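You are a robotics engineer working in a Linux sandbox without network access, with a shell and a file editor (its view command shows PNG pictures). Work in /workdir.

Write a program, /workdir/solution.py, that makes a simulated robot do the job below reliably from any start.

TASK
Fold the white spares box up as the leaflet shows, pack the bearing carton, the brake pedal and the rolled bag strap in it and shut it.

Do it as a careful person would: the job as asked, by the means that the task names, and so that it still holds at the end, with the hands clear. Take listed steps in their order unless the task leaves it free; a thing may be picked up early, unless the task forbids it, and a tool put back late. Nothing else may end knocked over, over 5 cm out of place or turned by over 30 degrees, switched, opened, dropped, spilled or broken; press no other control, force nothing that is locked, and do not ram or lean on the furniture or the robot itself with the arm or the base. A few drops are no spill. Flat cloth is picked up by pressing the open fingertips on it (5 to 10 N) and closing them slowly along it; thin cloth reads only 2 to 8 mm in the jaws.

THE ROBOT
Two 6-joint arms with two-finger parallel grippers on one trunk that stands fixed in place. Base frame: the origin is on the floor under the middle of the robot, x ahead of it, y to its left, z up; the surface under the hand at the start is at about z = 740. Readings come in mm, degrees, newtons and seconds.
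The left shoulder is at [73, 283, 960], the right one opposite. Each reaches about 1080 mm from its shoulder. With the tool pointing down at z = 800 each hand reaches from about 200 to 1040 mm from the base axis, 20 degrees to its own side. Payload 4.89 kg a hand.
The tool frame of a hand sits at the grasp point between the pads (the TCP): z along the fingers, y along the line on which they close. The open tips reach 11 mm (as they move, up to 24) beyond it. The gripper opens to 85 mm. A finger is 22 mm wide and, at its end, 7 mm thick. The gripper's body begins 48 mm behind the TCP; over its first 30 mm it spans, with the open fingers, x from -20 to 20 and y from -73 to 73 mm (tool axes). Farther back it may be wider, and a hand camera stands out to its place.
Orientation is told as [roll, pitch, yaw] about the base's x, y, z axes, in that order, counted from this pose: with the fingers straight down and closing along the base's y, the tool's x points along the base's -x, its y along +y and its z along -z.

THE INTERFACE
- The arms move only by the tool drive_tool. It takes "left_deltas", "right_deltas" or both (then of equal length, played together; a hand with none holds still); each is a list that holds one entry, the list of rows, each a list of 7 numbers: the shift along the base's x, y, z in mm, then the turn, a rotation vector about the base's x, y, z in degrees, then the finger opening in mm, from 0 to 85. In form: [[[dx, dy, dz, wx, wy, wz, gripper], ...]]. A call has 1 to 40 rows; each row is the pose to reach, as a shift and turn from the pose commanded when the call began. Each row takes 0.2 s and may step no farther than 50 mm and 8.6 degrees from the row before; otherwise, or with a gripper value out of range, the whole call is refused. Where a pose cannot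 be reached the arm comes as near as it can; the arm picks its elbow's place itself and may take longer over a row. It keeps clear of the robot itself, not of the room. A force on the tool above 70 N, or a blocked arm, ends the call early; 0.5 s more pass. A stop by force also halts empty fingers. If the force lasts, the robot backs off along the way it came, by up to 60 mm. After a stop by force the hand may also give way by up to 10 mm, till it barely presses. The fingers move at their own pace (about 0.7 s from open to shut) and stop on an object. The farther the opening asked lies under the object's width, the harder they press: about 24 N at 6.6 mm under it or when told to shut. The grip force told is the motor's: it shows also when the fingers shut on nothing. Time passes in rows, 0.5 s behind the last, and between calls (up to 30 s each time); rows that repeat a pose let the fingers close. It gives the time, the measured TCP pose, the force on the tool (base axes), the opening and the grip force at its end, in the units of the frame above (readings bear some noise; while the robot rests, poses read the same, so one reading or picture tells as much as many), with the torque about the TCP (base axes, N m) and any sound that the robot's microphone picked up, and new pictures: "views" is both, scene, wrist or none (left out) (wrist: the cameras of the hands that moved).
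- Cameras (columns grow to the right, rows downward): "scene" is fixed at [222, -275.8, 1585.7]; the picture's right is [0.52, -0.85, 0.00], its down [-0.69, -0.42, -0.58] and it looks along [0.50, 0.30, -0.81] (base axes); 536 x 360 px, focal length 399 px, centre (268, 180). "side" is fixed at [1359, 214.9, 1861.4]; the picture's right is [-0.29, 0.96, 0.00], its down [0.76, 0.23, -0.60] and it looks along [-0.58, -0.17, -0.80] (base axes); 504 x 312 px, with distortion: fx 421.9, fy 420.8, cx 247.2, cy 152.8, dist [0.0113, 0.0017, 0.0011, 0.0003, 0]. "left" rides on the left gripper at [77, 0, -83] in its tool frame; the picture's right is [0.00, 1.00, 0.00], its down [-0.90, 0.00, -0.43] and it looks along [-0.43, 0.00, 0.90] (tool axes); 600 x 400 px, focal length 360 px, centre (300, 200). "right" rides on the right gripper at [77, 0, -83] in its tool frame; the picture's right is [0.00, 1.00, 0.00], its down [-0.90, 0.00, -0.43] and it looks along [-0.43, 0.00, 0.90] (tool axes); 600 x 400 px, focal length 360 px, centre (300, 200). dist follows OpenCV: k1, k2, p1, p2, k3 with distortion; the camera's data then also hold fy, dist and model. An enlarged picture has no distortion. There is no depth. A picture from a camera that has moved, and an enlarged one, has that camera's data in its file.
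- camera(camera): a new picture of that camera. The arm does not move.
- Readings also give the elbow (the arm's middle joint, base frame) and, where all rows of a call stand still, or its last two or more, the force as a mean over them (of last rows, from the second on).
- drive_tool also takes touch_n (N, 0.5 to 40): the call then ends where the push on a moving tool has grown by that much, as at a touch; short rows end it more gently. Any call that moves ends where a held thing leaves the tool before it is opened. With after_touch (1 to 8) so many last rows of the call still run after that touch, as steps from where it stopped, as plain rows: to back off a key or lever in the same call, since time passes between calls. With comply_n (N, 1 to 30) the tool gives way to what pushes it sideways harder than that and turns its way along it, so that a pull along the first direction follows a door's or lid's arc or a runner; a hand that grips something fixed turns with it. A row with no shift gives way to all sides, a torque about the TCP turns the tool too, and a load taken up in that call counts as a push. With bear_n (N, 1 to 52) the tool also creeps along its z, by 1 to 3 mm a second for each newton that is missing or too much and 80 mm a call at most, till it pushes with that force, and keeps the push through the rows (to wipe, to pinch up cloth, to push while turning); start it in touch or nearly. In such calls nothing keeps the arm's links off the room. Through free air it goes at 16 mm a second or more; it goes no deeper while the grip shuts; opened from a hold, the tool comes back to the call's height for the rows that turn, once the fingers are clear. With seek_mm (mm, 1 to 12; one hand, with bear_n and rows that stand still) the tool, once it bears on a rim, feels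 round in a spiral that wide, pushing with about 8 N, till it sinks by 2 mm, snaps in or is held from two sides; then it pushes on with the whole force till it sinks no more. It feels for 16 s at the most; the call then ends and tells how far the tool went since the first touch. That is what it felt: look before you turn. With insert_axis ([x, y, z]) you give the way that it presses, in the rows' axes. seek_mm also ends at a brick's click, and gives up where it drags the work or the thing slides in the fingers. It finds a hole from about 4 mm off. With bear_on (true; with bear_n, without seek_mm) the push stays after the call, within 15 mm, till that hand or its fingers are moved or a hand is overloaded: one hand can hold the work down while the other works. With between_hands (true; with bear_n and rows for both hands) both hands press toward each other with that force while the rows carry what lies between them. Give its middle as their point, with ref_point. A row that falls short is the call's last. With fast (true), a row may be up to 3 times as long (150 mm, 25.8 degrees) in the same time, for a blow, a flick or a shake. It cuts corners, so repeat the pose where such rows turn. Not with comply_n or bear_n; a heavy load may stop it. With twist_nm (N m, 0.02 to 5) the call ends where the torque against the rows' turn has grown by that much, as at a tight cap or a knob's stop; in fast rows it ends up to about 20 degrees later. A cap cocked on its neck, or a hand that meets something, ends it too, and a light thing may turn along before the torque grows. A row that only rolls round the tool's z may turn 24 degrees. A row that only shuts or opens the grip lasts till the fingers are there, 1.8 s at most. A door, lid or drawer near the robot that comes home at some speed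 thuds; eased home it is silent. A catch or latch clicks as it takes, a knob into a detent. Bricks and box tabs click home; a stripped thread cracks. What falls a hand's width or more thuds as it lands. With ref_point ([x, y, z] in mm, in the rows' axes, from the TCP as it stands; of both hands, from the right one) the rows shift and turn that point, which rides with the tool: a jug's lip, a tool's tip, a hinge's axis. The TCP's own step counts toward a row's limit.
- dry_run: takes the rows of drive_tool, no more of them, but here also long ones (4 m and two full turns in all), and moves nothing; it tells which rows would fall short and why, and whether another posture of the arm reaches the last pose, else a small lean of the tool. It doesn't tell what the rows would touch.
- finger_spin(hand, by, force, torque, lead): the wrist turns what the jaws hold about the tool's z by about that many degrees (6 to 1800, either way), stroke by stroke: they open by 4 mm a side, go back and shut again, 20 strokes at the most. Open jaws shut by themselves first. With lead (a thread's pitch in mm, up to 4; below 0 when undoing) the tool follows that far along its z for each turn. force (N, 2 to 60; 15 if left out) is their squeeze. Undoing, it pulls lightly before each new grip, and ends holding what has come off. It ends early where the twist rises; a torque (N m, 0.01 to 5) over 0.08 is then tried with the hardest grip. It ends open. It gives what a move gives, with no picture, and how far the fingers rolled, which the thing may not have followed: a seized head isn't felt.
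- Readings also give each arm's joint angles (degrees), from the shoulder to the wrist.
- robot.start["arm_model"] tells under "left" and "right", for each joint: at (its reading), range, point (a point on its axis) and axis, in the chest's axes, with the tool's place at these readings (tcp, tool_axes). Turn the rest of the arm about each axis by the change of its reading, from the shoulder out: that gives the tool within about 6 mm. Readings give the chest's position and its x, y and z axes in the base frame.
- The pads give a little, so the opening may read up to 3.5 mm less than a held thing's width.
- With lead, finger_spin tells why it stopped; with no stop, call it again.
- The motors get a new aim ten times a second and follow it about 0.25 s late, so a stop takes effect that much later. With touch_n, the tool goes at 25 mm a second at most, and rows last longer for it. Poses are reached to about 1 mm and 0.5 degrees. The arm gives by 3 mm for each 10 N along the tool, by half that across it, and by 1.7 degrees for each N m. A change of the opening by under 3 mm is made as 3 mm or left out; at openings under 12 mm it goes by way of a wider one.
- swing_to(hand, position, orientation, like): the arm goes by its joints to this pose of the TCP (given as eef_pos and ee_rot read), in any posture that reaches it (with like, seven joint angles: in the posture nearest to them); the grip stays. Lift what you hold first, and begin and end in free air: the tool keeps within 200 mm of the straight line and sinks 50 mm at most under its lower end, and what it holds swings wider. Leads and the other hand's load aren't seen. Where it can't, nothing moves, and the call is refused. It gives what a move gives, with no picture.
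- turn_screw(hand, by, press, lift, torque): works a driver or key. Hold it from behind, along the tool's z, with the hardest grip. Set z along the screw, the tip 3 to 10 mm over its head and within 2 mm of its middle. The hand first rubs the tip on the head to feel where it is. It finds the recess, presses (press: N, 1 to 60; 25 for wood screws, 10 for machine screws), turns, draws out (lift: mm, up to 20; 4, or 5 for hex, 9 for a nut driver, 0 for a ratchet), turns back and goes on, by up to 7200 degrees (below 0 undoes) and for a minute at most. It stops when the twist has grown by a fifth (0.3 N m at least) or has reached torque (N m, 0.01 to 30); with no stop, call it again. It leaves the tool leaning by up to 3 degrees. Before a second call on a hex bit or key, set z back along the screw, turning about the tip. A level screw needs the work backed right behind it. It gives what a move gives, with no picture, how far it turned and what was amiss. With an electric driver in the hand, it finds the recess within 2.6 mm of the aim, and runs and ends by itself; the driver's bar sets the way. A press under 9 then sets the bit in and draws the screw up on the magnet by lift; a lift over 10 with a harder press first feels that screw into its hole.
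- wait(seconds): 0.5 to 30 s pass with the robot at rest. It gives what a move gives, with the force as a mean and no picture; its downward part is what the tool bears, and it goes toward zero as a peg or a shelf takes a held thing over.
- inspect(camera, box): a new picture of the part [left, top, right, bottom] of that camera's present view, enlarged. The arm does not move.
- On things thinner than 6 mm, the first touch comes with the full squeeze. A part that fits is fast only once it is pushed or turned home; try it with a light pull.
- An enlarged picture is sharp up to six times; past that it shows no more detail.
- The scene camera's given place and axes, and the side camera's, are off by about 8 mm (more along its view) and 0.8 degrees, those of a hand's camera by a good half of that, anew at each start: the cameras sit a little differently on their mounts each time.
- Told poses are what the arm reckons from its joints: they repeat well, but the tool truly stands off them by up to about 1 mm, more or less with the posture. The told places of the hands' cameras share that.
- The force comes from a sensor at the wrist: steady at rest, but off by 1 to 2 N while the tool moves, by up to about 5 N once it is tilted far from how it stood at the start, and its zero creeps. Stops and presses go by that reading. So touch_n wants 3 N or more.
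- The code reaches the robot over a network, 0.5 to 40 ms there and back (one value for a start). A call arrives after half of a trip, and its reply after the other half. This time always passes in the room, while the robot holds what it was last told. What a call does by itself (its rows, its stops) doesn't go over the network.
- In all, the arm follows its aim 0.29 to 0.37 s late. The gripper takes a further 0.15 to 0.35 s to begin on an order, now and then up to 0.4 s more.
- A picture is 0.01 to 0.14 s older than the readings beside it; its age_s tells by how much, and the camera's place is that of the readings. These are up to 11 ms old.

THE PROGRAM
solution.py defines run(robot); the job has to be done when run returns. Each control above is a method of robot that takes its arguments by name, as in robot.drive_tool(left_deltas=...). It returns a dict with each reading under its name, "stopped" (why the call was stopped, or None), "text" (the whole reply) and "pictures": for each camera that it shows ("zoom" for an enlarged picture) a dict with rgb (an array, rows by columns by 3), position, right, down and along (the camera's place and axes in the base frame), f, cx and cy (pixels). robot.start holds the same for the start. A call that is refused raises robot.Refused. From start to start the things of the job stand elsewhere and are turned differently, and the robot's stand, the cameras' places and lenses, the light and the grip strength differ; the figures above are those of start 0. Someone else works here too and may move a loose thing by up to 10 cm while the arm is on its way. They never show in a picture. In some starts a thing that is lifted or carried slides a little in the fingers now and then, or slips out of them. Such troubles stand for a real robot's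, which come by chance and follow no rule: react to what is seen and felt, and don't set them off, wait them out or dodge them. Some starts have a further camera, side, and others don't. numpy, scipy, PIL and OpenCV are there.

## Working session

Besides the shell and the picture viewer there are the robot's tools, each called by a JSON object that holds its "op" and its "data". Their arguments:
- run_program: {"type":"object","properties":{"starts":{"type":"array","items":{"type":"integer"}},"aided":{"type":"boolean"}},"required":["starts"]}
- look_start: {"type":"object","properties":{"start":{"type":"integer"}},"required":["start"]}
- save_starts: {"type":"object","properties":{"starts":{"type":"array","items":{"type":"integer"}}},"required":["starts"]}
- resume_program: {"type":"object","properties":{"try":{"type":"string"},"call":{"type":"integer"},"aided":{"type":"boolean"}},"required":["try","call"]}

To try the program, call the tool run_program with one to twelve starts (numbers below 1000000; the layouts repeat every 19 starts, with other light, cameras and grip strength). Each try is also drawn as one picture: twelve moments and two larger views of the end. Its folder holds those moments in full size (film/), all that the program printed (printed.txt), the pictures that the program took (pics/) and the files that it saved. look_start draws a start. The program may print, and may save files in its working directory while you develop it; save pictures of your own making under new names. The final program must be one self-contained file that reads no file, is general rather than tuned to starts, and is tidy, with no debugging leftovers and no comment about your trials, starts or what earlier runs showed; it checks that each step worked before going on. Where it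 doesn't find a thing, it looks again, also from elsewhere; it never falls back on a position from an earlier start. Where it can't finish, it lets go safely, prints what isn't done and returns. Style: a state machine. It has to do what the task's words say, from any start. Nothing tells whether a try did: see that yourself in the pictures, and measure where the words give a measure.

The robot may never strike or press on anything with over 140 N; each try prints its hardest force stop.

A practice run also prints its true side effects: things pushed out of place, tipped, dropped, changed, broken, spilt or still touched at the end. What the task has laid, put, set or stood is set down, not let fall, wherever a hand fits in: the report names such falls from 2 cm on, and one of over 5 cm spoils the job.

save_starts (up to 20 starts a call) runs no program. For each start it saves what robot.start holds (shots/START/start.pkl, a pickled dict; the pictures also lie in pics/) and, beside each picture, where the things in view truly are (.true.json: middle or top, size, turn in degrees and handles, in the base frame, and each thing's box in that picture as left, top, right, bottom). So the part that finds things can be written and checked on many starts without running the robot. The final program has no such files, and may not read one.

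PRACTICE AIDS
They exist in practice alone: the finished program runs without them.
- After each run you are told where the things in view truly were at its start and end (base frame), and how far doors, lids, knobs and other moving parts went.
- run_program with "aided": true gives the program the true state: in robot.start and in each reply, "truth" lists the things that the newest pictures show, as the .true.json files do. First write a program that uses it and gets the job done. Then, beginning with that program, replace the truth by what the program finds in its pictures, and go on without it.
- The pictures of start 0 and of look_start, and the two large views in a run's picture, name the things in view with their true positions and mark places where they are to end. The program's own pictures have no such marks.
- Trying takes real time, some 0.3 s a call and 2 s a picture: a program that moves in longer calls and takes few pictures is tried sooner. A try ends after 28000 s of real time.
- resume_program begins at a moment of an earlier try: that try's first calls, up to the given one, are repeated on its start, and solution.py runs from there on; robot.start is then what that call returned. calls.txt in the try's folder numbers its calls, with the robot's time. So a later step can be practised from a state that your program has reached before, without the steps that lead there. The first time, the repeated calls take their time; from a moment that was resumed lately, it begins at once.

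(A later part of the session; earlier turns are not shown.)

```bash
cd /workdir; cat src/p1_basics.py src/p2_box.py
```

```text
"""Folds the white spares box as its leaflet shows, packs the three spares in it and shuts it.

Lengths are in mm, angles in degrees and forces in N. Everything is found with the two hand cameras.
"""
import itertools
import re

import cv2
import numpy as np
from scipy import ndimage
from scipy.spatial.transform import Rotation

TABLE_Z = 740.0
HANDS = ("left", "right")
OTHER = {"left": "right", "right": "left"}
X, Y, Z = np.eye(3)


class Trouble(Exception):
    """A step did not go as it should."""


# ---------------------------------------------------------------- geometry

def vec(*values):
    return np.array(values, float)


def sin(angle):
    return np.sin(np.radians(angle))


def cos(angle):
    return np.cos(np.radians(angle))


def heading(angle):
    return vec(cos(angle), sin(angle), 0)


def bearing(v):
    return np.degrees(np.arctan2(v[1], v[0]))


def wrap(angle, period=360):
    return (angle + period / 2) % period - period / 2


def length(v):
    return np.linalg.norm(v, axis=-1)


def unit(v):
    return v / np.maximum(length(v), 1e-9)[..., None]


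def turn(rotation_vector):
    return cv2.Rodrigues(np.radians(rotation_vector))[0]


def put(place, points):
    """Base-frame positions of points given in the frame of a place (x, y, yaw) on the table."""
    return points @ turn(Z * place[2]).T + (place[0], place[1], TABLE_Z)


def seen_from(place, points):
    """The reverse of put."""
    return (points - vec(place[0], place[1], TABLE_Z)) @ turn(Z * place[2])


# ---------------------------------------------------------------- hand poses
# A pose is [x, y, z of the shut fingertips, bearing of the hand camera, lean x, lean y, opening].

TIP = 23.8
SHOULDERS = {"left": vec(60, 420, 960), "right": vec(60, -420, 960)}
DOWN = np.diag([-1.0, 1.0, -1.0])
FINGERTIP = np.array([(side * x, y, rise) for side in (1, -1) for x, y, rise in
                      ((8, 0, 0), (8, 6, 0), (11, 6, 3), (7, 11, 6.5), (7, 12.5, 11))])


def pose(point, camera, toward=0, lean=0, opening=0):
    return vec(*point, camera, lean * cos(toward), lean * sin(toward), opening)


def tool_axes(q):
    return turn(vec(-q[5], q[4], 0)) @ turn(Z * (q[3] - 180)) @ DOWN


def tcp(q):
    return q[:3] - TIP * tool_axes(q)[:, 2]


def placed(place, q):
    """The base-frame pose for one given in the frame of a place."""
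    return vec(*put(place, q[:3]), q[3] + place[2], *(turn(Z * place[2])[:2, :2] @ q[4:6]), q[6])


def unplaced(place, q):
    return vec(*seen_from(place, q[:3]), q[3] - place[2], *(q[4:6] @ turn(Z * place[2])[:2, :2]), q[6])


def shifted(q, shift=(0, 0, 0), opening=None):
    return vec(*(q[:3] + shift), *q[3:6], q[6] if opening is None else opening)


def at_height(q, z):
    return shifted(q, Z * (z - q[2]))


def drawn_back(q, distance):
    return shifted(q, -tool_axes(q)[:, 2] * distance)


def tip_rise(opening):
    """How far the fingertips draw back as they open."""
    return 56.7 - np.sqrt(57 ** 2 - (opening / 2 - 6.3) ** 2)


def foremost(q, direction):
    """Offset of the point of the fingertips that lies farthest along a direction."""
    points = np.vstack([FINGERTIP * (1, side, -1) + (0, side * q[6] / 2, -tip_rise(q[6]))
                        for side in (1, -1)]) @ tool_axes(q).T
    weights = np.exp((points @ direction - max(points @ direction)) / 0.2)
    return weights @ points / weights.sum()


def touching(q, direction):
    """Shifts a pose so that the fingertips, coming along a direction, just touch its point."""
    return shifted(q, -foremost(q, direction))


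def standing(q, z):
    """Shifts a pose so that the lowest point of the fingertips is at height z."""
    return at_height(q, z - foremost(q, -Z)[2])


def by_pad(q, direction):
    """Shifts an open pose so that the tip of the pad that faces along a direction is at its point."""
    axes = tool_axes(q)
    return shifted(q, axes[:, 1] * np.sign(axes[:, 1] @ direction) * q[6] / 2 + axes[:, 2] * tip_rise(q[6]))


def viewing(target, height, camera, tilt=25.6):
    """The pose in which the hand camera looks at a point from that height above it."""
    q = pose((0, 0, 0), camera, camera + 180, 25.6 - tilt, 85)
    along = tool_axes(q) @ vec(-0.43, 0, 0.9)
    return shifted(q, target + along * height / along[2] - tool_axes(q) @ vec(77, 0, -83 - TIP))


def arm_joints(hand, q):
    """The arm's corners from flange to shoulder at a base-frame pose, and how far it is from stretched or folded."""
    side = 1 if hand == "left" else -1
    shoulder, up = SHOULDERS[hand], -tool_axes(q)[:, 2]
    flange = q[:3] + 266 * up
    span = flange - shoulder
    out = heading(bearing(span) + side * (90 + np.degrees(np.arcsin(min(1, 134 / length(span[:2]))))))
    wrist = flange - 100 * unit(np.cross(out * side, up))
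    span = wrist + 134 * out - shoulder
    along = min(425, (span @ span + 425 ** 2 - 392 ** 2) / (2 * length(span)))
    elbow = shoulder + along * unit(span) + np.sqrt(425 ** 2 - along ** 2) * np.cross(unit(span), out * side)
    corners = flange, wrist, wrist + 127 * out, elbow - 7 * out, elbow - 137 * out, shoulder - 137 * out
    return corners, min(817 - length(span), length(span) - 158)


def reach_left(hand, q):
    return arm_joints(hand, q)[1]


def arm_balls(hand, q):
    """The hand (the first 17 rows) and its arm as rows of x, y, z, radius."""
    flange, wrist, forearm_end, elbow, upper_end, shoulder = arm_joints(hand, q)[0]
    half = q[6] / 2
    finger = ((half + 2, 8, 11), (half + 2, 28, 12), (half + 12, 52, 17), (max(half, 20) + 16, 72, 19), (44, 90, 19))
    gripper = np.array([(0, side * y, -rise, radius) for side in (1, -1) for y, rise, radius in finger]
                       + [(0, 0, -95, 30), (0, 0, -140, 40), (78, 0, -122, 30), (48, 0, -128, 20), (-42, 0, -124, 18)])
    links = ((flange - 0.4 * (flange - q[:3]), flange + 0.08 * (flange - q[:3]), 5, 42),
             (flange, wrist + 0.2 * (wrist - flange), 5, 42),
             (wrist, forearm_end + 0.15 * (forearm_end - wrist), 5, 42),
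             (forearm_end, elbow, 10, 42),
             (elbow, upper_end + 0.15 * (upper_end - elbow), 4, 88),
             (upper_end, shoulder, 7, 78))
    return np.vstack([np.c_[q[:3] + gripper[:, :3] @ tool_axes(q).T, gripper[:, 3]]]
                     + [np.c_[np.linspace(a, b, count), np.full(count, radius)] for a, b, count, radius in links])


def gap(balls, others):
    return (length(balls[:, None, :3] - others[:, :3]) - balls[:, 3:] - others[:, 3]).min()


# ---------------------------------------------------------------- the box
# Box frame: the origin is under the middle of the base, y points to the lid and x to the right side.

CARD = 3.0
SIDE_X, SIDE_HEIGHT = 91.4, 45.3
EAR_Y = 63.3
WALL_Y, WALL_HEIGHT, WALL_TOP = 66.6, 45.1, 6.6
LID_DEPTH, FLAP_DEPTH = 122.9, 37.0
WING_X, WING_DEPTH = 86.8, 37.2
LID_Y = WALL_Y + WALL_HEIGHT
FLAP_Y = LID_Y + LID_DEPTH
BLANK_MIDDLE = 50 * Y
SIDE_NAME = {1: "right", -1: "left"}
LOCKED = 90


class Panel:
    """A convex piece of the flat blank; its outline begins and ends on the crease to its parent."""

    def __init__(self, parent, outline):
        self.parent = parent
        self.corners = np.c_[np.array(outline, float), np.full(len(outline), CARD / 2)]
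        middle = self.corners.mean(0)
        self.edges = np.roll(self.corners, -1, 0) - self.corners
        outward = unit(np.cross(self.edges, Z))
        self.outward = outward * np.sign(((self.corners - middle) * outward).sum(1))[:, None]
        self.axis = np.cross(Z, self.outward[-1])
        self.normals = np.vstack([self.outward, Z, -Z])
        self.offsets = np.r_[(self.outward * self.corners).sum(1), CARD, 0]
        shares = [(np.arange(n) + 0.5) / n for n in np.maximum(1, (length(self.edges) / 6).astype(int))]
        edge = np.concatenate([np.full(len(share), i) for i, share in enumerate(shares)])
        rim = self.corners[edge] + np.concatenate(shares)[:, None] * self.edges[edge]
        self.rim = np.vstack([rim + Z * CARD / 2, rim - Z * CARD / 2])
        self.rim_way = np.tile(unit(self.edges)[edge], (2, 1))
        self.face = np.vstack([middle + share * (rim[::2] - middle) for share in (1, 0.7, 0.35)])

    def covers(self, points):
        return (points @ self.normals.T < self.offsets).all(-1)


def make_panels():
    def both_halves(*half):
        return list(half) + [(-x, y) for x, y in half[::-1]]

    top_y = -LID_Y - WALL_TOP
    panels = {
        "base": Panel(None, both_halves((SIDE_X, -WALL_Y), (SIDE_X, WALL_Y))),
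        "front wall": Panel("base", both_halves((92.5, -WALL_Y), (92.5, -LID_Y))),
        "wall top": Panel("front wall", both_halves((89, -LID_Y), (89, top_y))),
        "inner wall": Panel("wall top", both_halves((89, top_y), (86, -161.5))),
        "back wall": Panel("base", both_halves((SIDE_X, WALL_Y), (SIDE_X, LID_Y))),
        "lid": Panel("back wall", both_halves((87.8, LID_Y), (87.8, FLAP_Y))),
        "flap": Panel("lid", both_halves((82, FLAP_Y), (71, FLAP_Y + FLAP_DEPTH))),
    }
    one_side = {
        "side": ("base", [(SIDE_X, -EAR_Y), (136.7, -EAR_Y), (136.7, EAR_Y), (SIDE_X, EAR_Y)]),
        "front ear": ("{} side", [(134.6, -EAR_Y), (134.6, -102), (124.6, -122.2), (94.8, -122.2), (94.8, -EAR_Y)]),
        "back ear": ("{} side", [(134.6, EAR_Y), (134.6, 96), (124.4, 116), (94.4, 116), (94.4, EAR_Y)]),
        "wing": ("lid", [(WING_X, 117), (102.4, 123.7), (114.4, 139.3), (124, 159), (124, 214), (WING_X, 228)]),
    }
    for (sign, side), (name, (parent, outline)) in itertools.product(SIDE_NAME.items(), one_side.items()):
        panels[f"{side} {name}"] = Panel(parent.format(side), [(sign * x, y) for x, y in outline])
    for panel in panels.values():
        beyond = panel.corners + panel.edges / 2 + panel.outward / 2
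        creased = np.any([other.covers(beyond) for other in panels.values()], 0)
        panel.white = np.r_[creased, True, True]
    return panels


PANELS = make_panels()


class Box:
    """Where the box is, how far each crease is folded and which panel lies on the table."""

    def __init__(self, place, folds=(), lying="base"):
        self.place = vec(*place)
        self.folds = {**dict.fromkeys(PANELS, 0.0), **dict(folds)}
        self.lying = lying

    def but(self, folds=(), place=None):
        return Box(self.place if place is None else place, {**self.folds, **dict(folds)}, self.lying)

    def bent(self):
        """The folds that may change: those that are neither flat nor locked."""
        return {name: angle for name, angle in self.folds.items() if angle not in (0, LOCKED)}

    def frames(self):
        """For each panel, the rotation and shift that carry it from the flat blank to the base frame."""
        frames = {"base": (np.eye(3), np.zeros(3))}
        for name, panel in list(PANELS.items())[1:]:
            rotation, shift = frames[panel.parent]
            folded = rotation @ turn(panel.axis * self.folds[name])
            frames[name] = folded, shift + (rotation - folded) @ panel.corners[0]
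        rotation, shift = frames[self.lying]
        down = turn(Z * self.place[2]) @ rotation.T
        return {name: (down @ r, down @ (s - shift) + put(self.place, np.zeros(3))) for name, (r, s) in frames.items()}

    def points(self, part="rim"):
        """The points of the panels' rims, corners or faces in the base frame."""
        return np.vstack([getattr(PANELS[name], part) @ r.T + s for name, (r, s) in self.frames().items()])

    def rim_ways(self):
        return np.vstack([PANELS[name].rim_way @ r.T for name, (r, _) in self.frames().items()])

    def shows_white(self, eye, rays):
        """For each ray from the eye: 1 if it first meets a white face, less if that is steep and may be shaded,
        and 0 for a cut edge or the table."""
        depth, white = np.full(len(rays), np.inf), np.zeros(len(rays))
        for name, (rotation, shift) in self.frames().items():
            panel = PANELS[name]
            normals = panel.normals @ rotation.T
            slope = normals @ rays.T + 1e-12
            reach = (panel.offsets - normals @ (eye - shift))[:, None] / slope
            entries = np.where(slope < 0, reach, 0)
            entry = entries.max(0)
            hit = (entry < np.where(slope > 0, reach, np.inf).min(0)) & (entry < depth)
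            faces = panel.white * np.where(normals[:, 2] > 0.4, 1, 0.5)
            depth[hit], white[hit] = entry[hit], faces[entries[:, hit].argmax(0)]
        return white
```

```bash
cd /workdir; cat src/p3_vision.py src/p4_table.py
```

```text
# ---------------------------------------------------------------- pictures

class View:
    """A picture of a hand camera. The mount is that camera's shift and turn from its told place."""

    def __init__(self, picture, hand, mount, balls):
        self.hand, self.mount, self.focal = hand, mount, picture["f"]
        self.centre = vec(picture["cx"], picture["cy"]) - 0.5
        self.told_eye = vec(*picture["position"])
        self.told_axes = np.array([picture["right"], picture["down"], picture["along"]]).T
        rgb = picture["rgb"]
        if "dist" in picture:
            lens = np.array([[self.focal, 0, self.centre[0]], [0, picture["fy"], self.centre[1]], [0, 0, 1]])
            plain = np.array([[self.focal, 0, self.centre[0]], [0, self.focal, self.centre[1]], [0, 0, 1]])
            rgb = cv2.undistort(rgb, lens, vec(*picture["dist"]), None, plain)
        self.rgb = cv2.GaussianBlur(rgb.astype(np.float32), (0, 0), 0.7)
        self.logs = np.log(self.rgb + 6)
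        self.whiteness = self.logs[..., 2] - 0.4 * self.logs[..., 0]
        rows, columns = rgb.shape[:2]
        rays = self.rays(np.dstack(np.meshgrid(np.arange(2, columns, 4), np.arange(2, rows, 4))))
        offsets = balls[:, :3] - self.eye
        ahead = np.sqrt(np.maximum(0, length(offsets) ** 2 - (balls[:, 3] + 4) ** 2))
        in_front = (offsets @ self.axes[:, 2] > 20) & (ahead > 0)
        hidden = (rays @ offsets[in_front].T > ahead[in_front]).any(-1)
        self.open = cv2.resize((~hidden).astype(np.float32), (columns, rows))

    @property
    def eye(self):
        return self.told_eye + self.told_axes @ self.mount[:3]

    @property
    def axes(self):
        return self.told_axes @ turn(self.mount[3:])

    def project(self, points):
        local = (points - self.eye) @ self.axes
        return self.centre + self.focal * local[..., :2] / np.maximum(local[..., 2:], 1)

    def rays(self, pixels):
        plane = (pixels - self.centre) / self.focal
        return unit(np.concatenate([plane, np.ones_like(plane[..., :1])], -1)) @ self.axes.T

    def sees(self, pixels):
        return sample(self.open, pixels) > 0.99


def sample(image, pixels):
    """The image at pixels (any shape by 2), 0 outside it."""
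    count = pixels.size // 2
    grid = np.zeros((count // 1024 + 1, 1024, 2), np.float32)
    grid.reshape(-1, 2)[:count] = pixels.reshape(-1, 2)
    values = cv2.remap(image, grid, None, cv2.INTER_LINEAR)
    return values.reshape((-1,) + image.shape[2:])[:count].reshape(pixels.shape[:-1] + image.shape[2:])


def across(ways):
    return np.stack([ways[..., 1], -ways[..., 0]], -1)


def white_edges(view, box, width=1.2):
    """The rim points at which white should end in the view: numbers, pixels, ways out of the white and weights."""
    points = box.points()
    pixels = view.project(points)
    normals = across(unit(view.project(points + box.rim_ways()) - pixels))
    beside = np.vstack([pixels - width * normals, pixels + width * normals])
    before, behind = box.shows_white(view.eye, view.rays(beside)).reshape(2, -1)
    numbers = np.flatnonzero((before > 0) != (behind > 0))
    drop = (before - behind)[numbers]
    return numbers, pixels[numbers], normals[numbers] * np.sign(drop)[:, None], np.abs(drop)


def find_edges(view, pixels, normals, reach):
    """Near each pixel, how far along its normal the whiteness drops, and how clearly (0 to 1)."""
    steps = np.arange(-reach - 1.5, reach + 1.6, 0.5)
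    lines = pixels[:, None] + steps[:, None] * normals[:, None]
    profile = np.mean([sample(view.whiteness, lines + k * across(normals)[:, None]) for k in (-2, -1, 0, 1, 2)], 0)
    drop, steps = profile[:, :-4] - profile[:, 4:], steps[2:-2]
    best = 1 + (drop / (1 + 0.5 * (steps / reach) ** 2))[:, 1:-1].argmax(1)
    low, top, high = (drop[np.arange(len(drop)), best + k] for k in (-1, 0, 1))
    offset = steps[best] + 0.25 * np.clip((high - low) / np.maximum(2 * top - low - high, 1e-6), -2, 2)
    return offset, np.clip((top - 0.04) / 0.12, 0, 1) * view.sees(lines).all(1)


def evidence(view, box, reach=1.5):
    """For each edge point that should show: how well the view bears it out (0 to 1), and its weight."""
    _, pixels, normals, weights = white_edges(view, box)
    seen = view.sees(pixels + 4 * normals) & view.sees(pixels - 4 * normals)
    return find_edges(view, pixels[seen], normals[seen], reach)[1], weights[seen]


def support(view, box):
    """The share of the box's edges that the view bears out; few edges count for less."""
    clearness, weights = evidence(view, box)
    return (clearness * weights).sum() / max(weights.sum(), 40)


def merit(views, box, reach=1.5):
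    """By how much the views speak for the box: edges that show count for it, missing ones against it."""
    return sum((evidence(view, box, reach)[0] - 0.45).sum() for view in views)


def fit_box(views, box, creases=(), mounts=(), reaches=(10, 6, 4, 3, 2)):
    """Fits the box's place, the folds of some creases and, in place, some camera mounts to the views."""
    def applied(values):
        for i, mount in enumerate(mounts):
            mount[:] = values[3 + len(creases) + 6 * i:][:6]
        return box.but(zip(creases, values[3:]), values[:3])

    def misses(values):
        points = applied(values).points()
        return np.concatenate([((view.project(points[numbers]) - found) * normals).sum(1)
                               for view, numbers, found, normals, _ in matches])

    values = np.r_[box.place, [box.folds[name] for name in creases], *mounts]
    expected = np.r_[values[:3 + len(creases)], np.zeros(6 * len(mounts))]
    spread = np.r_[10, 10, 3, [5] * len(creases), [3, 3, 3, 0.4, 0.4, 0.4] * len(mounts)]
    for reach in reaches:
        matches = []
        for view in views:
            numbers, pixels, normals, _ = white_edges(view, applied(values))
            offset, clearness = find_edges(view, pixels, normals, reach)
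            matches.append((view, numbers, pixels + offset[:, None] * normals, normals, clearness))
        for _ in range(3):
            miss = misses(values)
            slopes = np.array([misses(values + step) - miss for step in 0.01 * np.eye(len(values))]) / 0.01
            weighted = slopes * np.concatenate([match[4] for match in matches]) / (1 + (3 * miss / reach) ** 2)
            values = values - np.linalg.solve(weighted @ slopes.T + np.diag(spread ** -2),
                                              weighted @ miss + (values - expected) / spread ** 2)
    return applied(values)


def match_box(view, box, creases):
    """Fits the box's place and bent creases to a view. The creases given map to a range of angles to search."""
    bent = box.bent()
    box = fit_box([view], box, bent)
    for crease, (low, high) in creases.items():
        angles = np.arange(low, high + 1, 3)
        scores = [merit([view], box.but({crease: angle}), 2) for angle in angles]
        surprise = np.minimum(10, 0.4 * np.abs(angles - box.folds[crease]))
        box = box.but({crease: angles[np.argmax(scores - surprise)]})
    return fit_box([view], box, {**bent, **creases}, reaches=(4, 3, 2)) if creases else box


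def best_shift(view, image, inner, outer, shifts, contrast):
    """The shift at which the image is most clearly higher at the inner points than at the outer, and its score."""
    pixels = [view.project((points + shifts[:, None]).astype(np.float32)) for points in (inner, outer)]
    step = np.tanh((sample(image, pixels[0]) - sample(image, pixels[1])) / contrast)
    scores = (step * (view.sees(pixels[0]) & view.sees(pixels[1]))).mean(1)
    return scores.max(), shifts[scores.argmax()]


def grid(radius, step):
    line = np.arange(-radius, radius + step / 2, step)
    shifts = np.array([(x, y, 0) for x in line for y in line])
    return shifts[length(shifts) < radius + step / 2]


def search_box(view, box, radius, yaws):
    """The box of this shape, within a radius of its place and at one of the yaws, that fits the view best."""
    results = []
    image = cv2.GaussianBlur(view.whiteness, (0, 0), 2)
    for yaw in yaws:
        trial = box.but(place=(*box.place[:2], yaw))
        numbers, pixels, normals, _ = white_edges(view, trial, 6)
        some = np.linspace(0, len(numbers) - 1, 90).astype(int)
        depth = length(trial.points()[numbers[some]] - view.eye)[:, None]
        inner, outer = (view.eye + depth * view.rays(pixels[some] + k * normals[some]) for k in (-6, 6))
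        score, shift = best_shift(view, image, inner, outer, grid(radius, 9), 0.25)
        results.append((score, *(box.place[:2] + shift[:2]), yaw))
    return box.but(place=max(results)[1:])



def relocate_box(views, box, radius, swing):
    """The box at the place, within a radius and a swing of its last one, that the views bear out best."""
    yaws = box.place[2] + np.arange(-swing, swing + 1, 4)
    guesses = [box] + [search_box(view, box, radius, yaws) for view in views]
    fits = [fit_box(views, guess.but(place=guess.place + shift)) for guess in guesses for shift in grid(12, 12)]
    return max(fits, key=lambda fit: merit(views, fit))


def recognise_box(view, boxes, creases):
    """The best match of any of the boxes to a view. Unless it is clear, the place is searched for as well."""
    matches = [match_box(view, box, creases) for box in boxes]
    if not any(support(view, match) > 0.85 and length(match.place - boxes[0].place) < 3 for match in matches):
        matches += [match_box(view, relocate_box([view], box, 45, 8), creases) for box in boxes]
    return max(matches, key=lambda match: merit([view], match))

# ---------------------------------------------------------------- the spares

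class Spare:
    """A thing to pack, with its widths across y and x and the place that it gets in the box's frame."""

    def __init__(self, name, outline, height, widths, slot, colour, least):
        self.name, self.height, self.widths, self.slot = name, height, widths, vec(*slot)
        self.colour, self.least = vec(*colour), least
        self.solid = np.array([(x, y, z) for x, y in outline for z in (0, height)], float)


def make_spares():
    """The colour weighs the logarithms of red, green and blue; a spare shows at least the value after it."""
    carton = [(x, y) for x in (-20, 20) for y in (-25, 25)]
    pedal = [(x, side * y) for side in (1, -1) for x, y in ((-27, 15), (-23, 19.3), (24, 14.5), (27, 11))]
    roll = [21 * heading(angle)[:2] for angle in range(0, 360, 20)]
    return [Spare("brake pedal", pedal, 16, (36, 54), (1, 4, 90), (1, -1, 0), 0.5),
            Spare("bearing carton", carton, 18, (50, 40), (51, 4, 0), (-1, 0, 1), 0.22),
            Spare("rolled bag strap", roll, 19, (42, 42), (-50, 4, 0), (-1.7, 0, 0.7), 0.55)]


PEDAL, CARTON, STRAP = SPARES = make_spares()


def card_colour(views, box):
    """The logarithms of red, green and blue of the white card in a camera's views."""
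    points = put(box.place, grid(80, 8) + (0, 40, CARD))
    colours = np.vstack([sample(view.logs, view.project(points))[view.sees(view.project(points))] for view in views])
    return np.median(colours[colours.max(1) <= max(np.log(245), np.percentile(colours.max(1), 10))], 0)


def spare_image(view, spare, white):
    """A picture that is high where the spare's colour shows."""
    colours = view.logs - np.float32(white)
    image = colours @ spare.colour
    if spare is STRAP:
        size = int(80 * view.focal / (view.eye[2] - TABLE_Z))
        image -= cv2.morphologyEx(cv2.blur(image, (5, 5)), cv2.MORPH_OPEN, np.ones((size, size)))
        image -= 4 * sum(np.maximum(0, colours @ other.colour - 0.3) for other in (CARTON, PEDAL))
    return np.float32(np.clip(image, 0, 4 * spare.least))


def fit_spare(view, image, spare, place, floor):
    """Score and place of the spare, standing at the height floor, that fits the image best near a place."""
    for radius, step, turns, width in ((12, 3, range(0, 360, 15), 4), (3, 0.6, range(-10, 11, 2), 1.5)):
        results = []
        for yaw in place[2] + np.array([0] if spare is STRAP else turns):
            solid = put((*place[:2], yaw), spare.solid + Z * floor)
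            hull = cv2.convexHull(view.project(solid).astype(np.float32))[:, 0]
            hull = np.vstack([hull, hull[:1]])
            run = np.r_[0, np.cumsum(length(np.diff(hull, axis=0)))]
            rim = np.array([np.interp(np.linspace(0, run[-1], 48, False), run, column) for column in hull.T]).T
            normals = across(unit(np.roll(rim, -1, 0) - np.roll(rim, 1, 0)))
            depth = length(solid.mean(0) - view.eye)
            inner, outer = (view.eye + depth * view.rays(rim + k * view.focal / depth * normals)
                            for k in (-width, width))
            score, shift = best_shift(view, image, inner, outer, grid(radius, step), spare.least)
            results.append((score, *(place[:2] + shift[:2]), yaw))
        score, place = max(results)[0], vec(*max(results)[1:])
    return score, place


def spare_sightings(view, spare, white, floor, expected):
    """Score and place of whatever looks like the spare: at the expected place, and elsewhere in the view."""
    image = spare_image(view, spare, white)
    guesses = [expected * (1, 1, 0)]
    for level in (1, 1.6, 2.4, 3.2):
        mask = np.uint8((image > level * spare.least) & (view.open > 0.5))
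        mask = cv2.morphologyEx(cv2.morphologyEx(mask, cv2.MORPH_OPEN, np.ones((3, 3))), cv2.MORPH_CLOSE, np.ones((5, 5)))
        _, _, stats, centres = cv2.connectedComponentsWithStats(mask)
        for area, ray in zip(stats[1:, cv2.CC_STAT_AREA], view.rays(centres[1:])):
            depth = (TABLE_Z + floor + spare.height / 2 - view.eye[2]) / min(ray[2], -0.01)
            guess = (view.eye + depth * ray) * (1, 1, 0)
            right_size = 600 < area * (depth / view.focal) ** 2 * (ray @ view.axes[:, 2]) ** 3 < 4000
            if right_size and all(length(guess - other) > 6 for other in guesses):
                guesses.append(guess)
    return [fit_spare(view, image, spare, guess, floor) for guess in guesses]


# ---------------------------------------------------------------- the table

CELL = 4
MAP_CORNER = vec(100, -640)
MAP_POINTS = np.dstack(np.meshgrid(*(np.arange(start, start + 1280, CELL) for start in MAP_CORNER), TABLE_Z))


def footprint(points, margin=0):
    """The map cells within a margin of the points' convex hull."""
    mask = np.zeros(MAP_POINTS.shape[:2], np.uint8)
    hull = cv2.convexHull(np.int32(np.rint((points[:, :2] - MAP_CORNER) / CELL)))
    cv2.fillConvexPoly(mask, hull, 1)
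    return (cv2.polylines(mask, [hull], True, 1, 1 + int(2 * margin / CELL))) > 0


def depth_inside(mask):
    """For each cell, how far inside the mask it lies; negative outside."""
    return np.float32(CELL * (ndimage.distance_transform_edt(mask) - ndimage.distance_transform_edt(~mask)))


def map_value(cells, points):
    return sample(cells, np.clip((points[..., :2] - MAP_CORNER) / CELL, 0, len(cells) - 1))


def border_map(views):
    """For each cell, how sharply the views change there, and whether any of them shows it."""
    total, count = np.zeros((2, *MAP_POINTS.shape[:2]))
    for view in views:
        logs = cv2.GaussianBlur(np.log(view.rgb + 12), (0, 0), 0.8)
        slope = np.hypot(cv2.Sobel(logs, -1, 1, 0), cv2.Sobel(logs, -1, 0, 1)).max(-1) / 8
        pixels = view.project(MAP_POINTS)
        total += view.sees(pixels) * np.minimum(sample(cv2.dilate(slope, np.ones((3, 3))), pixels), 0.15)
        count += view.sees(pixels)
    return total / np.maximum(count, 1), ndimage.binary_fill_holes(count > 0)


def straight_border(points, sharpness, inside, angle):
    """The clearest border across a bearing, between the robot and a point inside: score, bearing, distance."""
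    strip = np.int32(np.clip(np.rint(points @ heading(angle) / CELL), 0, 400))
    mean = np.bincount(strip, sharpness, 401) / np.maximum(np.bincount(strip, minlength=401), 60)
    ridge = (mean - np.maximum(np.roll(mean, 4), np.roll(mean, -4)))[5:max(6, int(inside @ heading(angle) / CELL))]
    return ridge.max(), angle, CELL * (5 + ridge.argmax())


def in_front_of(things, middle):
    """The cells that can be reached in a straight line from the middle without meeting one of the things."""
    sector, distance = np.int32(bearing((MAP_POINTS - middle).T).T + 180) % 360, length(MAP_POINTS - middle)
    nearest = np.full(360, 2000.0)
    np.minimum.at(nearest, sector[things], distance[things])
    return distance < ndimage.grey_opening(nearest, 15, mode="wrap")[sector]


class Table:
    """The table top as seen in the views: where it ends and where things stand that have to stay."""

    def __init__(self, views, box, spares):
        loose = np.any([footprint(box.points("corners"), 12)]
                       + [footprint(put(place, spare.solid), 28) for spare, place in spares.items()], 0)
        middle = put(box.place, BLANK_MIDDLE)
        sharpness, seen = border_map(views)
        plain = seen & ~loose & (MAP_POINTS[..., 0] > 200)
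        corners = [[straight_border(MAP_POINTS[plain], sharpness[plain], middle, angle + square)
                    for square in (0, -90)] for angle in np.arange(0, 90, 0.5)]
        edges = [edge for edge in max(corners, key=lambda pair: pair[0][0] + pair[1][0]) if edge[0] > 0.012]
        if not edges:
            raise Trouble("the table's edge was not found")
        self.to_edge = np.float32(np.min([MAP_POINTS @ heading(angle) - distance for _, angle, distance in edges], 0))
        rest = ~loose & (self.to_edge > 20)
        labels, _ = ndimage.label(rest & (sharpness > 0.085), np.ones((3, 3)))
        things = rest & (~seen | (labels > 0) & (np.bincount(labels.ravel())[labels] > 40))
        self.to_things = 40 + depth_inside(depth_inside(in_front_of(things, middle)) > 40)

    def edge_room(self, points):
        return map_value(self.to_edge, points)

    def free_room(self, points):
        return map_value(self.to_things, points)

    def ball_room(self, balls):
        """How far the balls keep from the standing things, which may rise steeply from their borders."""
        room = self.free_room(balls) - balls[:, 3]
        return np.maximum(room, balls[:, 2] - balls[:, 3] - TABLE_Z - np.clip(50 - 1.4 * room, 50, 330)).min()
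```

```bash
cd /workdir; cat src/p5_arms.py src/p6_paths.py
```

```text
# ---------------------------------------------------------------- the arms

REST = {"left": pose((440, 420, 1000), 180), "right": pose((430, -400, 1000), 180)}
CAMERA_RANGE = {"left": (15, 315), "right": (45, 345)}


class Slipped(Trouble):
    """What a hand carried has left it."""


def camera_bearing(hand, angle):
    """The same bearing, within the turn that this hand's wrist can make."""
    middle = np.mean(CAMERA_RANGE[hand])
    return middle + wrap(angle - middle)


def wrist_allows(hand, q):
    return CAMERA_RANGE[hand][0] <= q[3] <= CAMERA_RANGE[hand][1]


def in_rows(paths, step, swing):
    """Cuts the hands' paths, which are of equal length, into rows of at most that step and swing."""
    corners = np.array(list(paths.values()))
    rows = []
    for start, end in zip(corners.swapaxes(0, 1), corners.swapaxes(0, 1)[1:]):
        count = max(1, *length(end[:, :3] - start[:, :3]) / step, *length(end[:, 3:6] - start[:, 3:6]) / swing)
        rows += [dict(zip(paths, row)) for row in np.linspace(start, end, int(np.ceil(count - 1e-6)) + 1)[1:]]
    return rows


class Arms:
    """Moves the hands along lists of base-frame poses, and remembers where each is told to be."""

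    def __init__(self, robot):
        self.robot, self.reading, self.clicks = robot, robot.start, 0
        self.aims = {hand: self.pose(hand) for hand in HANDS}

    def pose(self, hand):
        axes = Rotation.from_euler("xyz", self.reading[f"{hand}_ee_rot"], degrees=True).as_matrix() @ DOWN
        lean = unit(-axes[:2, 2]) * np.degrees(np.arctan2(length(axes[:2, 2]), -axes[2, 2]))
        camera = camera_bearing(hand, bearing(turn(vec(lean[1], -lean[0], 0)) @ axes[:, 0]))
        return vec(*(self.reading[f"{hand}_eef_pos"] + TIP * axes[:, 2]), camera, *lean, np.clip(self.opening(hand), 0, 85))

    def opening(self, hand):
        return self.reading[f"{hand}_opening"]

    def force(self, hand):
        return vec(*self.reading[f"{hand}_ft_force"])

    def balls(self):
        return np.vstack([arm_balls(hand, self.pose(hand)) for hand in HANDS])

    def wait(self, seconds):
        self.reading = self.robot.wait(seconds=seconds)

    def picture(self, hand):
        self.wait(0.5)
        return self.robot.camera(camera=hand)["pictures"][hand]

    def check(self, rows):
        """Refuses rows that take an arm out of its reach or the arms into each other, or farther than they are."""
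        def room(poses):
            return vec(*(reach_left(hand, poses[hand]) - 3 for hand in HANDS),
                       gap(*(arm_balls(hand, poses[hand]) for hand in HANDS)))

        now = {hand: self.pose(hand) for hand in HANDS}
        short = np.any([room({**now, **row}) for row in rows] < np.minimum(0, room(now) - 4), 0)
        if short.any():
            raise Trouble("the arms would meet" if short[2] else "a pose is out of reach")

    def go(self, paths, step=30, swing=7, settle=0, touch=None, carrying=False):
        """Drives the hands along their paths. It says whether a touch of that force ended the move."""
        rows = in_rows({hand: [self.aims[hand], *path] for hand, path in paths.items()}, step, swing)
        rows += rows[-1:] * settle
        self.check(rows)
        while rows:
            call, rows, told = rows[:40], rows[40:], dict(self.aims)
            deltas = {f"{hand}_deltas": [[self.delta(told[hand], row[hand]) for row in call]] for hand in call[0]}
            self.reading = self.robot.drive_tool(**deltas, **({"touch_n": touch} if touch else {}))
            self.clicks += self.reading["text"].count("click")
            stopped = self.reading["stopped"]
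            if "out of reach" in self.reading["text"]:
                self.aims.update({hand: shifted(self.pose(hand), opening=q[6]) for hand, q in call[-1].items()})
                raise Trouble("an arm fell short of its pose")
            if not stopped:
                self.aims.update(call[-1])
                continue
            number = re.search(r"row (\d+)", stopped)
            left_over = call[min(int(number[1]) if number else len(call), len(call)) - 1:]
            self.aims = {hand: shifted(self.pose(hand), opening=q[6]) for hand, q in {**told, **left_over[0]}.items()}
            if "left the tool" not in stopped:
                if touch:
                    return True
                raise Trouble(stopped)
            if carrying:
                raise Slipped("it slipped from the fingers")
            rest = {hand: [self.aims[hand]] + [row.get(hand, told[hand]) for row in left_over + rows] for hand in HANDS}
            rows = in_rows(rest, 45, 8.3)
        return False

    @staticmethod
    def delta(start, end):
        rotation = Rotation.from_matrix(tool_axes(end) @ tool_axes(start).T).as_rotvec(degrees=True)
        return [float(value) for value in (*(tcp(end) - tcp(start)), *rotation, end[6])]


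# ---------------------------------------------------------------- paths, in the box's frame

HOVER = 135
HOLD_LEAN = 28


class Hinge:
    """A crease that lies on the table: a point under it, and the bearing and depth of the panel beyond."""

    def __init__(self, name, point, outward, depth):
        self.name, self.point, self.outward, self.depth = name, vec(*point, 0), outward, depth
        self.out = heading(outward)

    def at_edge(self, camera, radius, angle=0, lean=0):
        """The back of a pad against the panel's edge, which is that far out and raised by that angle."""
        edge = self.out * (6 + radius * cos(angle) + CARD / 2 * sin(angle))
        rise = CARD / 2 * (1 - cos(angle)) + radius * sin(angle) - 6 * sin(lean)
        return pose(self.point + edge + Z * rise, camera, self.outward, lean)

    def behind(self, camera, radius, angle):
        """The fingertips against the outer face of the panel at that angle."""
        face = self.out * sin(angle) - Z * cos(angle)
        point = self.point + radius * (self.out * cos(angle) + Z * sin(angle)) + (face + Z) * CARD / 2
        q = pose(point, camera, self.outward, 30 * np.clip((170 - angle) / 70, 0, 1))
        return touching(q, -face if angle > 86 else -self.out)

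    def under(self, camera, radius):
        """The leaning fingertips just above the table, that far from the crease."""
        return standing(touching(pose(self.point + self.out * radius, camera, self.outward, 30), -self.out), 2)

    def bending(self, camera, radius, top):
        """The way down beside the raised panel, in under it and round the crease up to the top angle."""
        start = self.under(camera, self.depth + 6)
        return [shifted(start, Z * 45), start, self.under(camera, 0.85 * radius),
                *(self.behind(camera, radius, angle) for angle in np.linspace(35, top, 12))]


SIDES = {sign: Hinge(f"{side} side", (sign * SIDE_X, 0), 90 - 90 * sign, SIDE_HEIGHT) for sign, side in SIDE_NAME.items()}
WINGS = {sign: Hinge(f"{side} wing", (sign * WING_X, 186), 90 - 90 * sign, WING_DEPTH) for sign, side in SIDE_NAME.items()}
TOP_OF_FRONT = Hinge("wall top", (0, -LID_Y), -90, 50.3)
FLAP = Hinge("flap", (0, FLAP_Y), 90, FLAP_DEPTH)
FRONT_CREASE, BACK_CREASE = vec(0, -WALL_Y, CARD / 2), vec(0, WALL_Y, CARD / 2)
LID_CREASE = BACK_CREASE + WALL_HEIGHT * Z


def holding(x, y, toward, lean=HOLD_LEAN, z=CARD):
    """Shut fingers set on the card, leaning out of the other hand's way."""
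    return standing(pose((x, y, 0), toward, toward, lean), z)


def behind_ear(sign, end, camera, angle):
    """The fingers behind the ear at that end of a standing side. They rise to lift its corner over the base's rim."""
    flat, folded = Y * end, -X * sign
    around = 38 * (flat * cos(angle) + folded * sin(angle)) + 14.5 * (flat * sin(angle) - folded * cos(angle))
    return pose(vec(sign * SIDE_X, end * EAR_Y, np.interp(angle, (55, 108, 150), (7, 21, 7))) + around, camera)


def spoke(angle):
    """The direction of a panel that is raised by that angle from pointing along y."""
    return vec(0, cos(angle), sin(angle))


def scooping(angle, radius, lean):
    """The lower of the open fingers under the front wall."""
    return by_pad(pose(FRONT_CREASE + radius * spoke(180 - angle), 360, -90, lean, 36), Y)


def pushing(angle, radius):
    """The upper of the open fingers behind the inner wall."""
    return by_pad(pose(FRONT_CREASE + radius * spoke(180 - angle), 360, -90, 50, 40), -Y)


def astride(near, far, least_lean=-90):
    """Open fingers with one pad on each of two points, to either side of a fold."""
    lean = max(least_lean, bearing((far - near)[1:]))
    return pose(near, 360, -90, lean, length(far - near))


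def rolling(wall, top, inner, radius, height):
    """One pad backs the front wall at a height while the other turns the wall top and the inner wall."""
    up, way = 180 - wall, 180 - wall - top - inner
    near = FRONT_CREASE + height * spoke(up) + CARD / 2 * spoke(up + 90)
    far = FRONT_CREASE + WALL_HEIGHT * spoke(up) + WALL_TOP * spoke(up - top) + radius * spoke(way)
    return by_pad(astride(near, far + CARD / 2 * spoke(way + 90)), Y)


def tucking(ajar, flap):
    """One pad on the lid, which stands ajar by that angle, and one on its flap."""
    lid = 180 - ajar
    corner = LID_CREASE + LID_DEPTH * spoke(lid)
    near = corner + 22 * spoke(lid + flap) + CARD / 2 * spoke(lid + flap - 90)
    return by_pad(astride(near, corner - 28 * spoke(lid) + CARD / 2 * spoke(lid - 90), 12), Y)


def on_lid(ajar):
    return by_pad(pose(LID_CREASE + 95 * spoke(180 - ajar) + CARD / 2 * Z, 360, -90, 25, 54), -Y)


def behind_lid(wall, lid, radius=105):
    """Shut fingers on the outside of the lid; both angles count from lying flat behind the box."""
    point = BACK_CREASE + WALL_HEIGHT * spoke(wall) + radius * spoke(lid) + CARD / 2 * spoke(lid - 90)
    return touching(pose(point, 90, 90, HOLD_LEAN), spoke(max(lid, 62) + 90))


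def behind_box(y, z):
    return touching(pose((0, y, z), 90, 90, 20), -Y)


def on_tray(tilt, opening):
    """The grip on the left side, with the tray tipped about the back crease."""
    point = BACK_CREASE + turn(-X * tilt) @ (vec(-SIDE_X, 5, 22) - BACK_CREASE)
    return pose(point, 90, 90, tilt - 45, opening)


def on_side(sign, camera, opening):
    return pose((sign * SIDE_X, 0, 14), camera, opening=opening)


# ---------------------------------------------------------------- plans

BEST_SITE = vec(570, 0, -55)
WORK_AREA = np.array([(side * x, y, 0) for side in (1, -1) for x, y in ((40, -230), (137, -122), (137, 215), (70, 285))])
LID_AREA = np.array([(side * x, y, 0) for side in (1, -1) for x, y in ((130, 170), (130, 205), (40, 280))])
RESTING = {hand: arm_balls(hand, REST[hand]) for hand in HANDS}
HARDEST_POSES = {"left": [FLAP.under(180, 43), behind_lid(42, 42, 123)],
                 "right": [WINGS[1].under(270, 43), SIDES[1].under(270, 51), holding(30, 186, 360),
                           scooping(0, 110, 45), pushing(38, 108)]}


def margin(table, hand, poses):
    """By how much the hand reaches these base-frame poses and keeps off the standing things and the resting arm."""
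    if not all(wrist_allows(hand, q) for q in poses):
        return -np.inf
    balls = np.vstack([arm_balls(hand, q) for q in poses])
    return min(*(reach_left(hand, q) - 8 for q in poses), table.ball_room(balls), gap(balls, RESTING[OTHER[hand]]) - 8)


def local_camera(hand, place, angle):
    """A camera bearing in a place's frame, changed by whole turns to suit the wrist."""
    return camera_bearing(hand, angle + place[2]) - place[2]


def choose_site(table):
    """A place for the folding: near the best one for the arms, well on the table and clear of other things."""
    def cost(place):
        room = table.edge_room(put(place, np.zeros(3)))
        margins = vec(*(margin(table, hand, [placed(place, q) for q in HARDEST_POSES[hand]]) for hand in HANDS),
                      table.free_room(put(place, WORK_AREA)).min(), room - 100)
        return length(place[:2] - BEST_SITE[:2]) + 2 * max(0, 150 - room) + (np.maximum(0, 25 - margins) ** 2).sum()

    return min((BEST_SITE + shift for shift in grid(140, 10) if shift[0] >= -40), key=cost)


def plan_first_side(table, place, sign):
    """Margin, working hand, its camera bearing and the other hand's hold for folding a side where the blank lies."""
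    hinge, plans = SIDES[sign], []
    for worker, camera in itertools.product(HANDS, (90, 270)):
        holder, camera = OTHER[worker], local_camera(worker, place, camera)
        start = hinge.at_edge(camera, hinge.depth + 7)
        lifted = hinge.at_edge(camera, hinge.depth, 85)
        work = [placed(place, q) for q in (at_height(start, HOVER), start, lifted, *hinge.bending(camera, 35, 170))]
        own = margin(table, worker, work)
        if own < 0:
            continue
        balls = np.vstack([arm_balls(worker, q) for q in (*np.linspace(REST[worker], work[0], 6), *work[1:])])
        for toward, y, lean in itertools.product(range(0, 360, 15), (0, -35, 35), (HOLD_LEAN, 20)):
            hold = holding(-40 * sign, y, local_camera(holder, place, toward), lean)
            poses = [placed(place, q) for q in (hold, at_height(hold, HOVER))]
            room = min(own, margin(table, holder, poses), 25)
            if room > 0:
                plans.append((min(room, gap(arm_balls(holder, poses[0]), balls) - 5) - abs(y) / 20, worker, camera, hold))
    return max(plans, key=lambda plan: plan[0], default=(-np.inf,))


def plan_slide(table, place, site, sign):
    """Margin, hand, camera bearing and the places on the way for sliding the blank to the site by a standing side."""
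    share = np.linspace(0, 1, 21)[:, None]
    start, end = (vec(*put(p, BLANK_MIDDLE)[:2], p[2]) for p in (place, site))
    outline, plans = Box((0, 0, 0)).points("corners") - Z * TABLE_Z, []
    for detour in grid(60, 30):
        middles = start + share * (end - start) + 4 * share * (1 - share) * detour
        places = [vec(*put(middle, -BLANK_MIDDLE)[:2], middle[2]) for middle in middles]
        room = np.array([min(table.free_room(put(p, outline)).min(), table.edge_room(put(p, BLANK_MIDDLE)) - 50) for p in places])
        room = (room - np.minimum(0, room[0] - 12) * (1 - share[:, 0]) ** 3).min()
        for hand, camera in itertools.product(HANDS, (90, 270)):
            camera = local_camera(hand, place, camera)
            grips = [placed(p, on_side(sign, camera, 44)) for p in places[::4]]
            reach = margin(table, hand, grips + [shifted(grips[0], Z * HOVER)])
            plans.append((min(room, reach, 25) - length(detour) / 20, hand, camera, places))
    return max(plans, key=lambda plan: plan[0])


def gripping(spare, place, floor, camera, lean, opening):
    """The open hand round a spare; it leans toward its camera to reach farther."""
    q = pose(put(place, Z * (floor + spare.height / 2)), camera, camera, lean)
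    advance = (q[2] + foremost(q, -Z)[2] - TABLE_Z - floor - 3) / cos(lean)
    return shifted(drawn_back(q, -advance), opening=opening)


def clear_height(hand, q, points, load=0):
    """The lowest height of the fingertips at which the hand, and a load of that radius, clear the points."""
    balls = np.vstack([arm_balls(hand, q)[:17], (*q[:3] + Z * (load - 3), load)])
    apart = length(balls[:, None, :2] - points[:, :2])
    reach = balls[:, 3:] + 3
    lift = np.sqrt(np.maximum(0, reach ** 2 - apart ** 2))
    lift[-1] = load
    return q[2] + np.where(apart < reach, points[:, 2] + lift - balls[:, 2:3], -np.inf).max()


def low_way(hand, start, end, obstacles, load, spacing, detour=(0, 0, 0)):
    """Poses from start to end, bowed by a detour and no higher than the obstacles ask for."""
    share = np.linspace(0, 1, int(max(length(end[:2] - start[:2]) / 20, abs(end[3] - start[3]) / 8)) + 2)[:, None]
    poses = start + share * (end - start) + 4 * share * (1 - share) * vec(*detour, 0, 0, 0, 0)
    heights = [max(TABLE_Z + 12, clear_height(hand, q, obstacles, load)) + spacing for q in poses]
    return [at_height(q, max(q[2], z)) for q, z in zip(poses, ndimage.maximum_filter1d(heights, 3))]


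def grips(table, hand, spare, place, floor, obstacles, lean, twists, play):
    """Twist against the spare, width and pose of each grip for which the hand has room."""
    for twist in twists:
        width = spare.widths[twist % 180 == 90]
        q = gripping(spare, place, floor, camera_bearing(hand, place[2] + twist), lean, width + play)
        if margin(table, hand, [q, shifted(q, Z * 90)]) > 0 and clear_height(hand, q, obstacles) <= q[2]:
            yield twist, width, q


def plan_carry(table, spare, place, floor, goals, goal_floor, obstacles, leans):
    """Hand, width and the grips at both ends for taking a spare to the first goal that can be reached, or None."""
    twists = range(0, 360, 30 if spare is STRAP else 90)
    picks = [(lean, hand, play, *grip) for lean, hand, play in itertools.product(leans, HANDS, (22, 10))
             for grip in grips(table, hand, spare, place, floor, obstacles, lean, twists, play)]
    for goal in goals if picks else ():
        plans = []
        for lean, hand in sorted({pick[:2] for pick in picks}):
            puts = list(grips(table, hand, spare, goal, goal_floor, obstacles, lean, range(0, 360, 90), 12))
            for (_, _, play, twist, width, start), (end_twist, end_width, end) in itertools.product(
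                    [pick for pick in picks if pick[:2] == (lean, hand)], puts):
                effort = (20 * lean - 10 * play + abs(end[3] - start[3]) + abs(start[3] - 180) / 2
                          + 100 * (end_twist % 180 > 0 and goal_floor > 0) + 100 * (twist % 180 > 0 and spare is PEDAL))
                if width == end_width and margin(table, hand, [shifted((start + end) / 2, Z * 30)]) > 0:
                    plans.append((effort, hand, width, start, end))
        if plans:
            return min(plans, key=lambda plan: plan[0])[1:]
    return None


def handiness(site, points):
    """By how much points lie in easy reach and have a low way into the box, past its raised lid."""
    local = seen_from(site, points)
    distance = np.min([length(points[..., :2] - SHOULDERS[hand][:2]) for hand in HANDS], 0)
    return np.minimum(0.4 * np.abs(local[..., 0]) - local[..., 1], 850 - distance)
```

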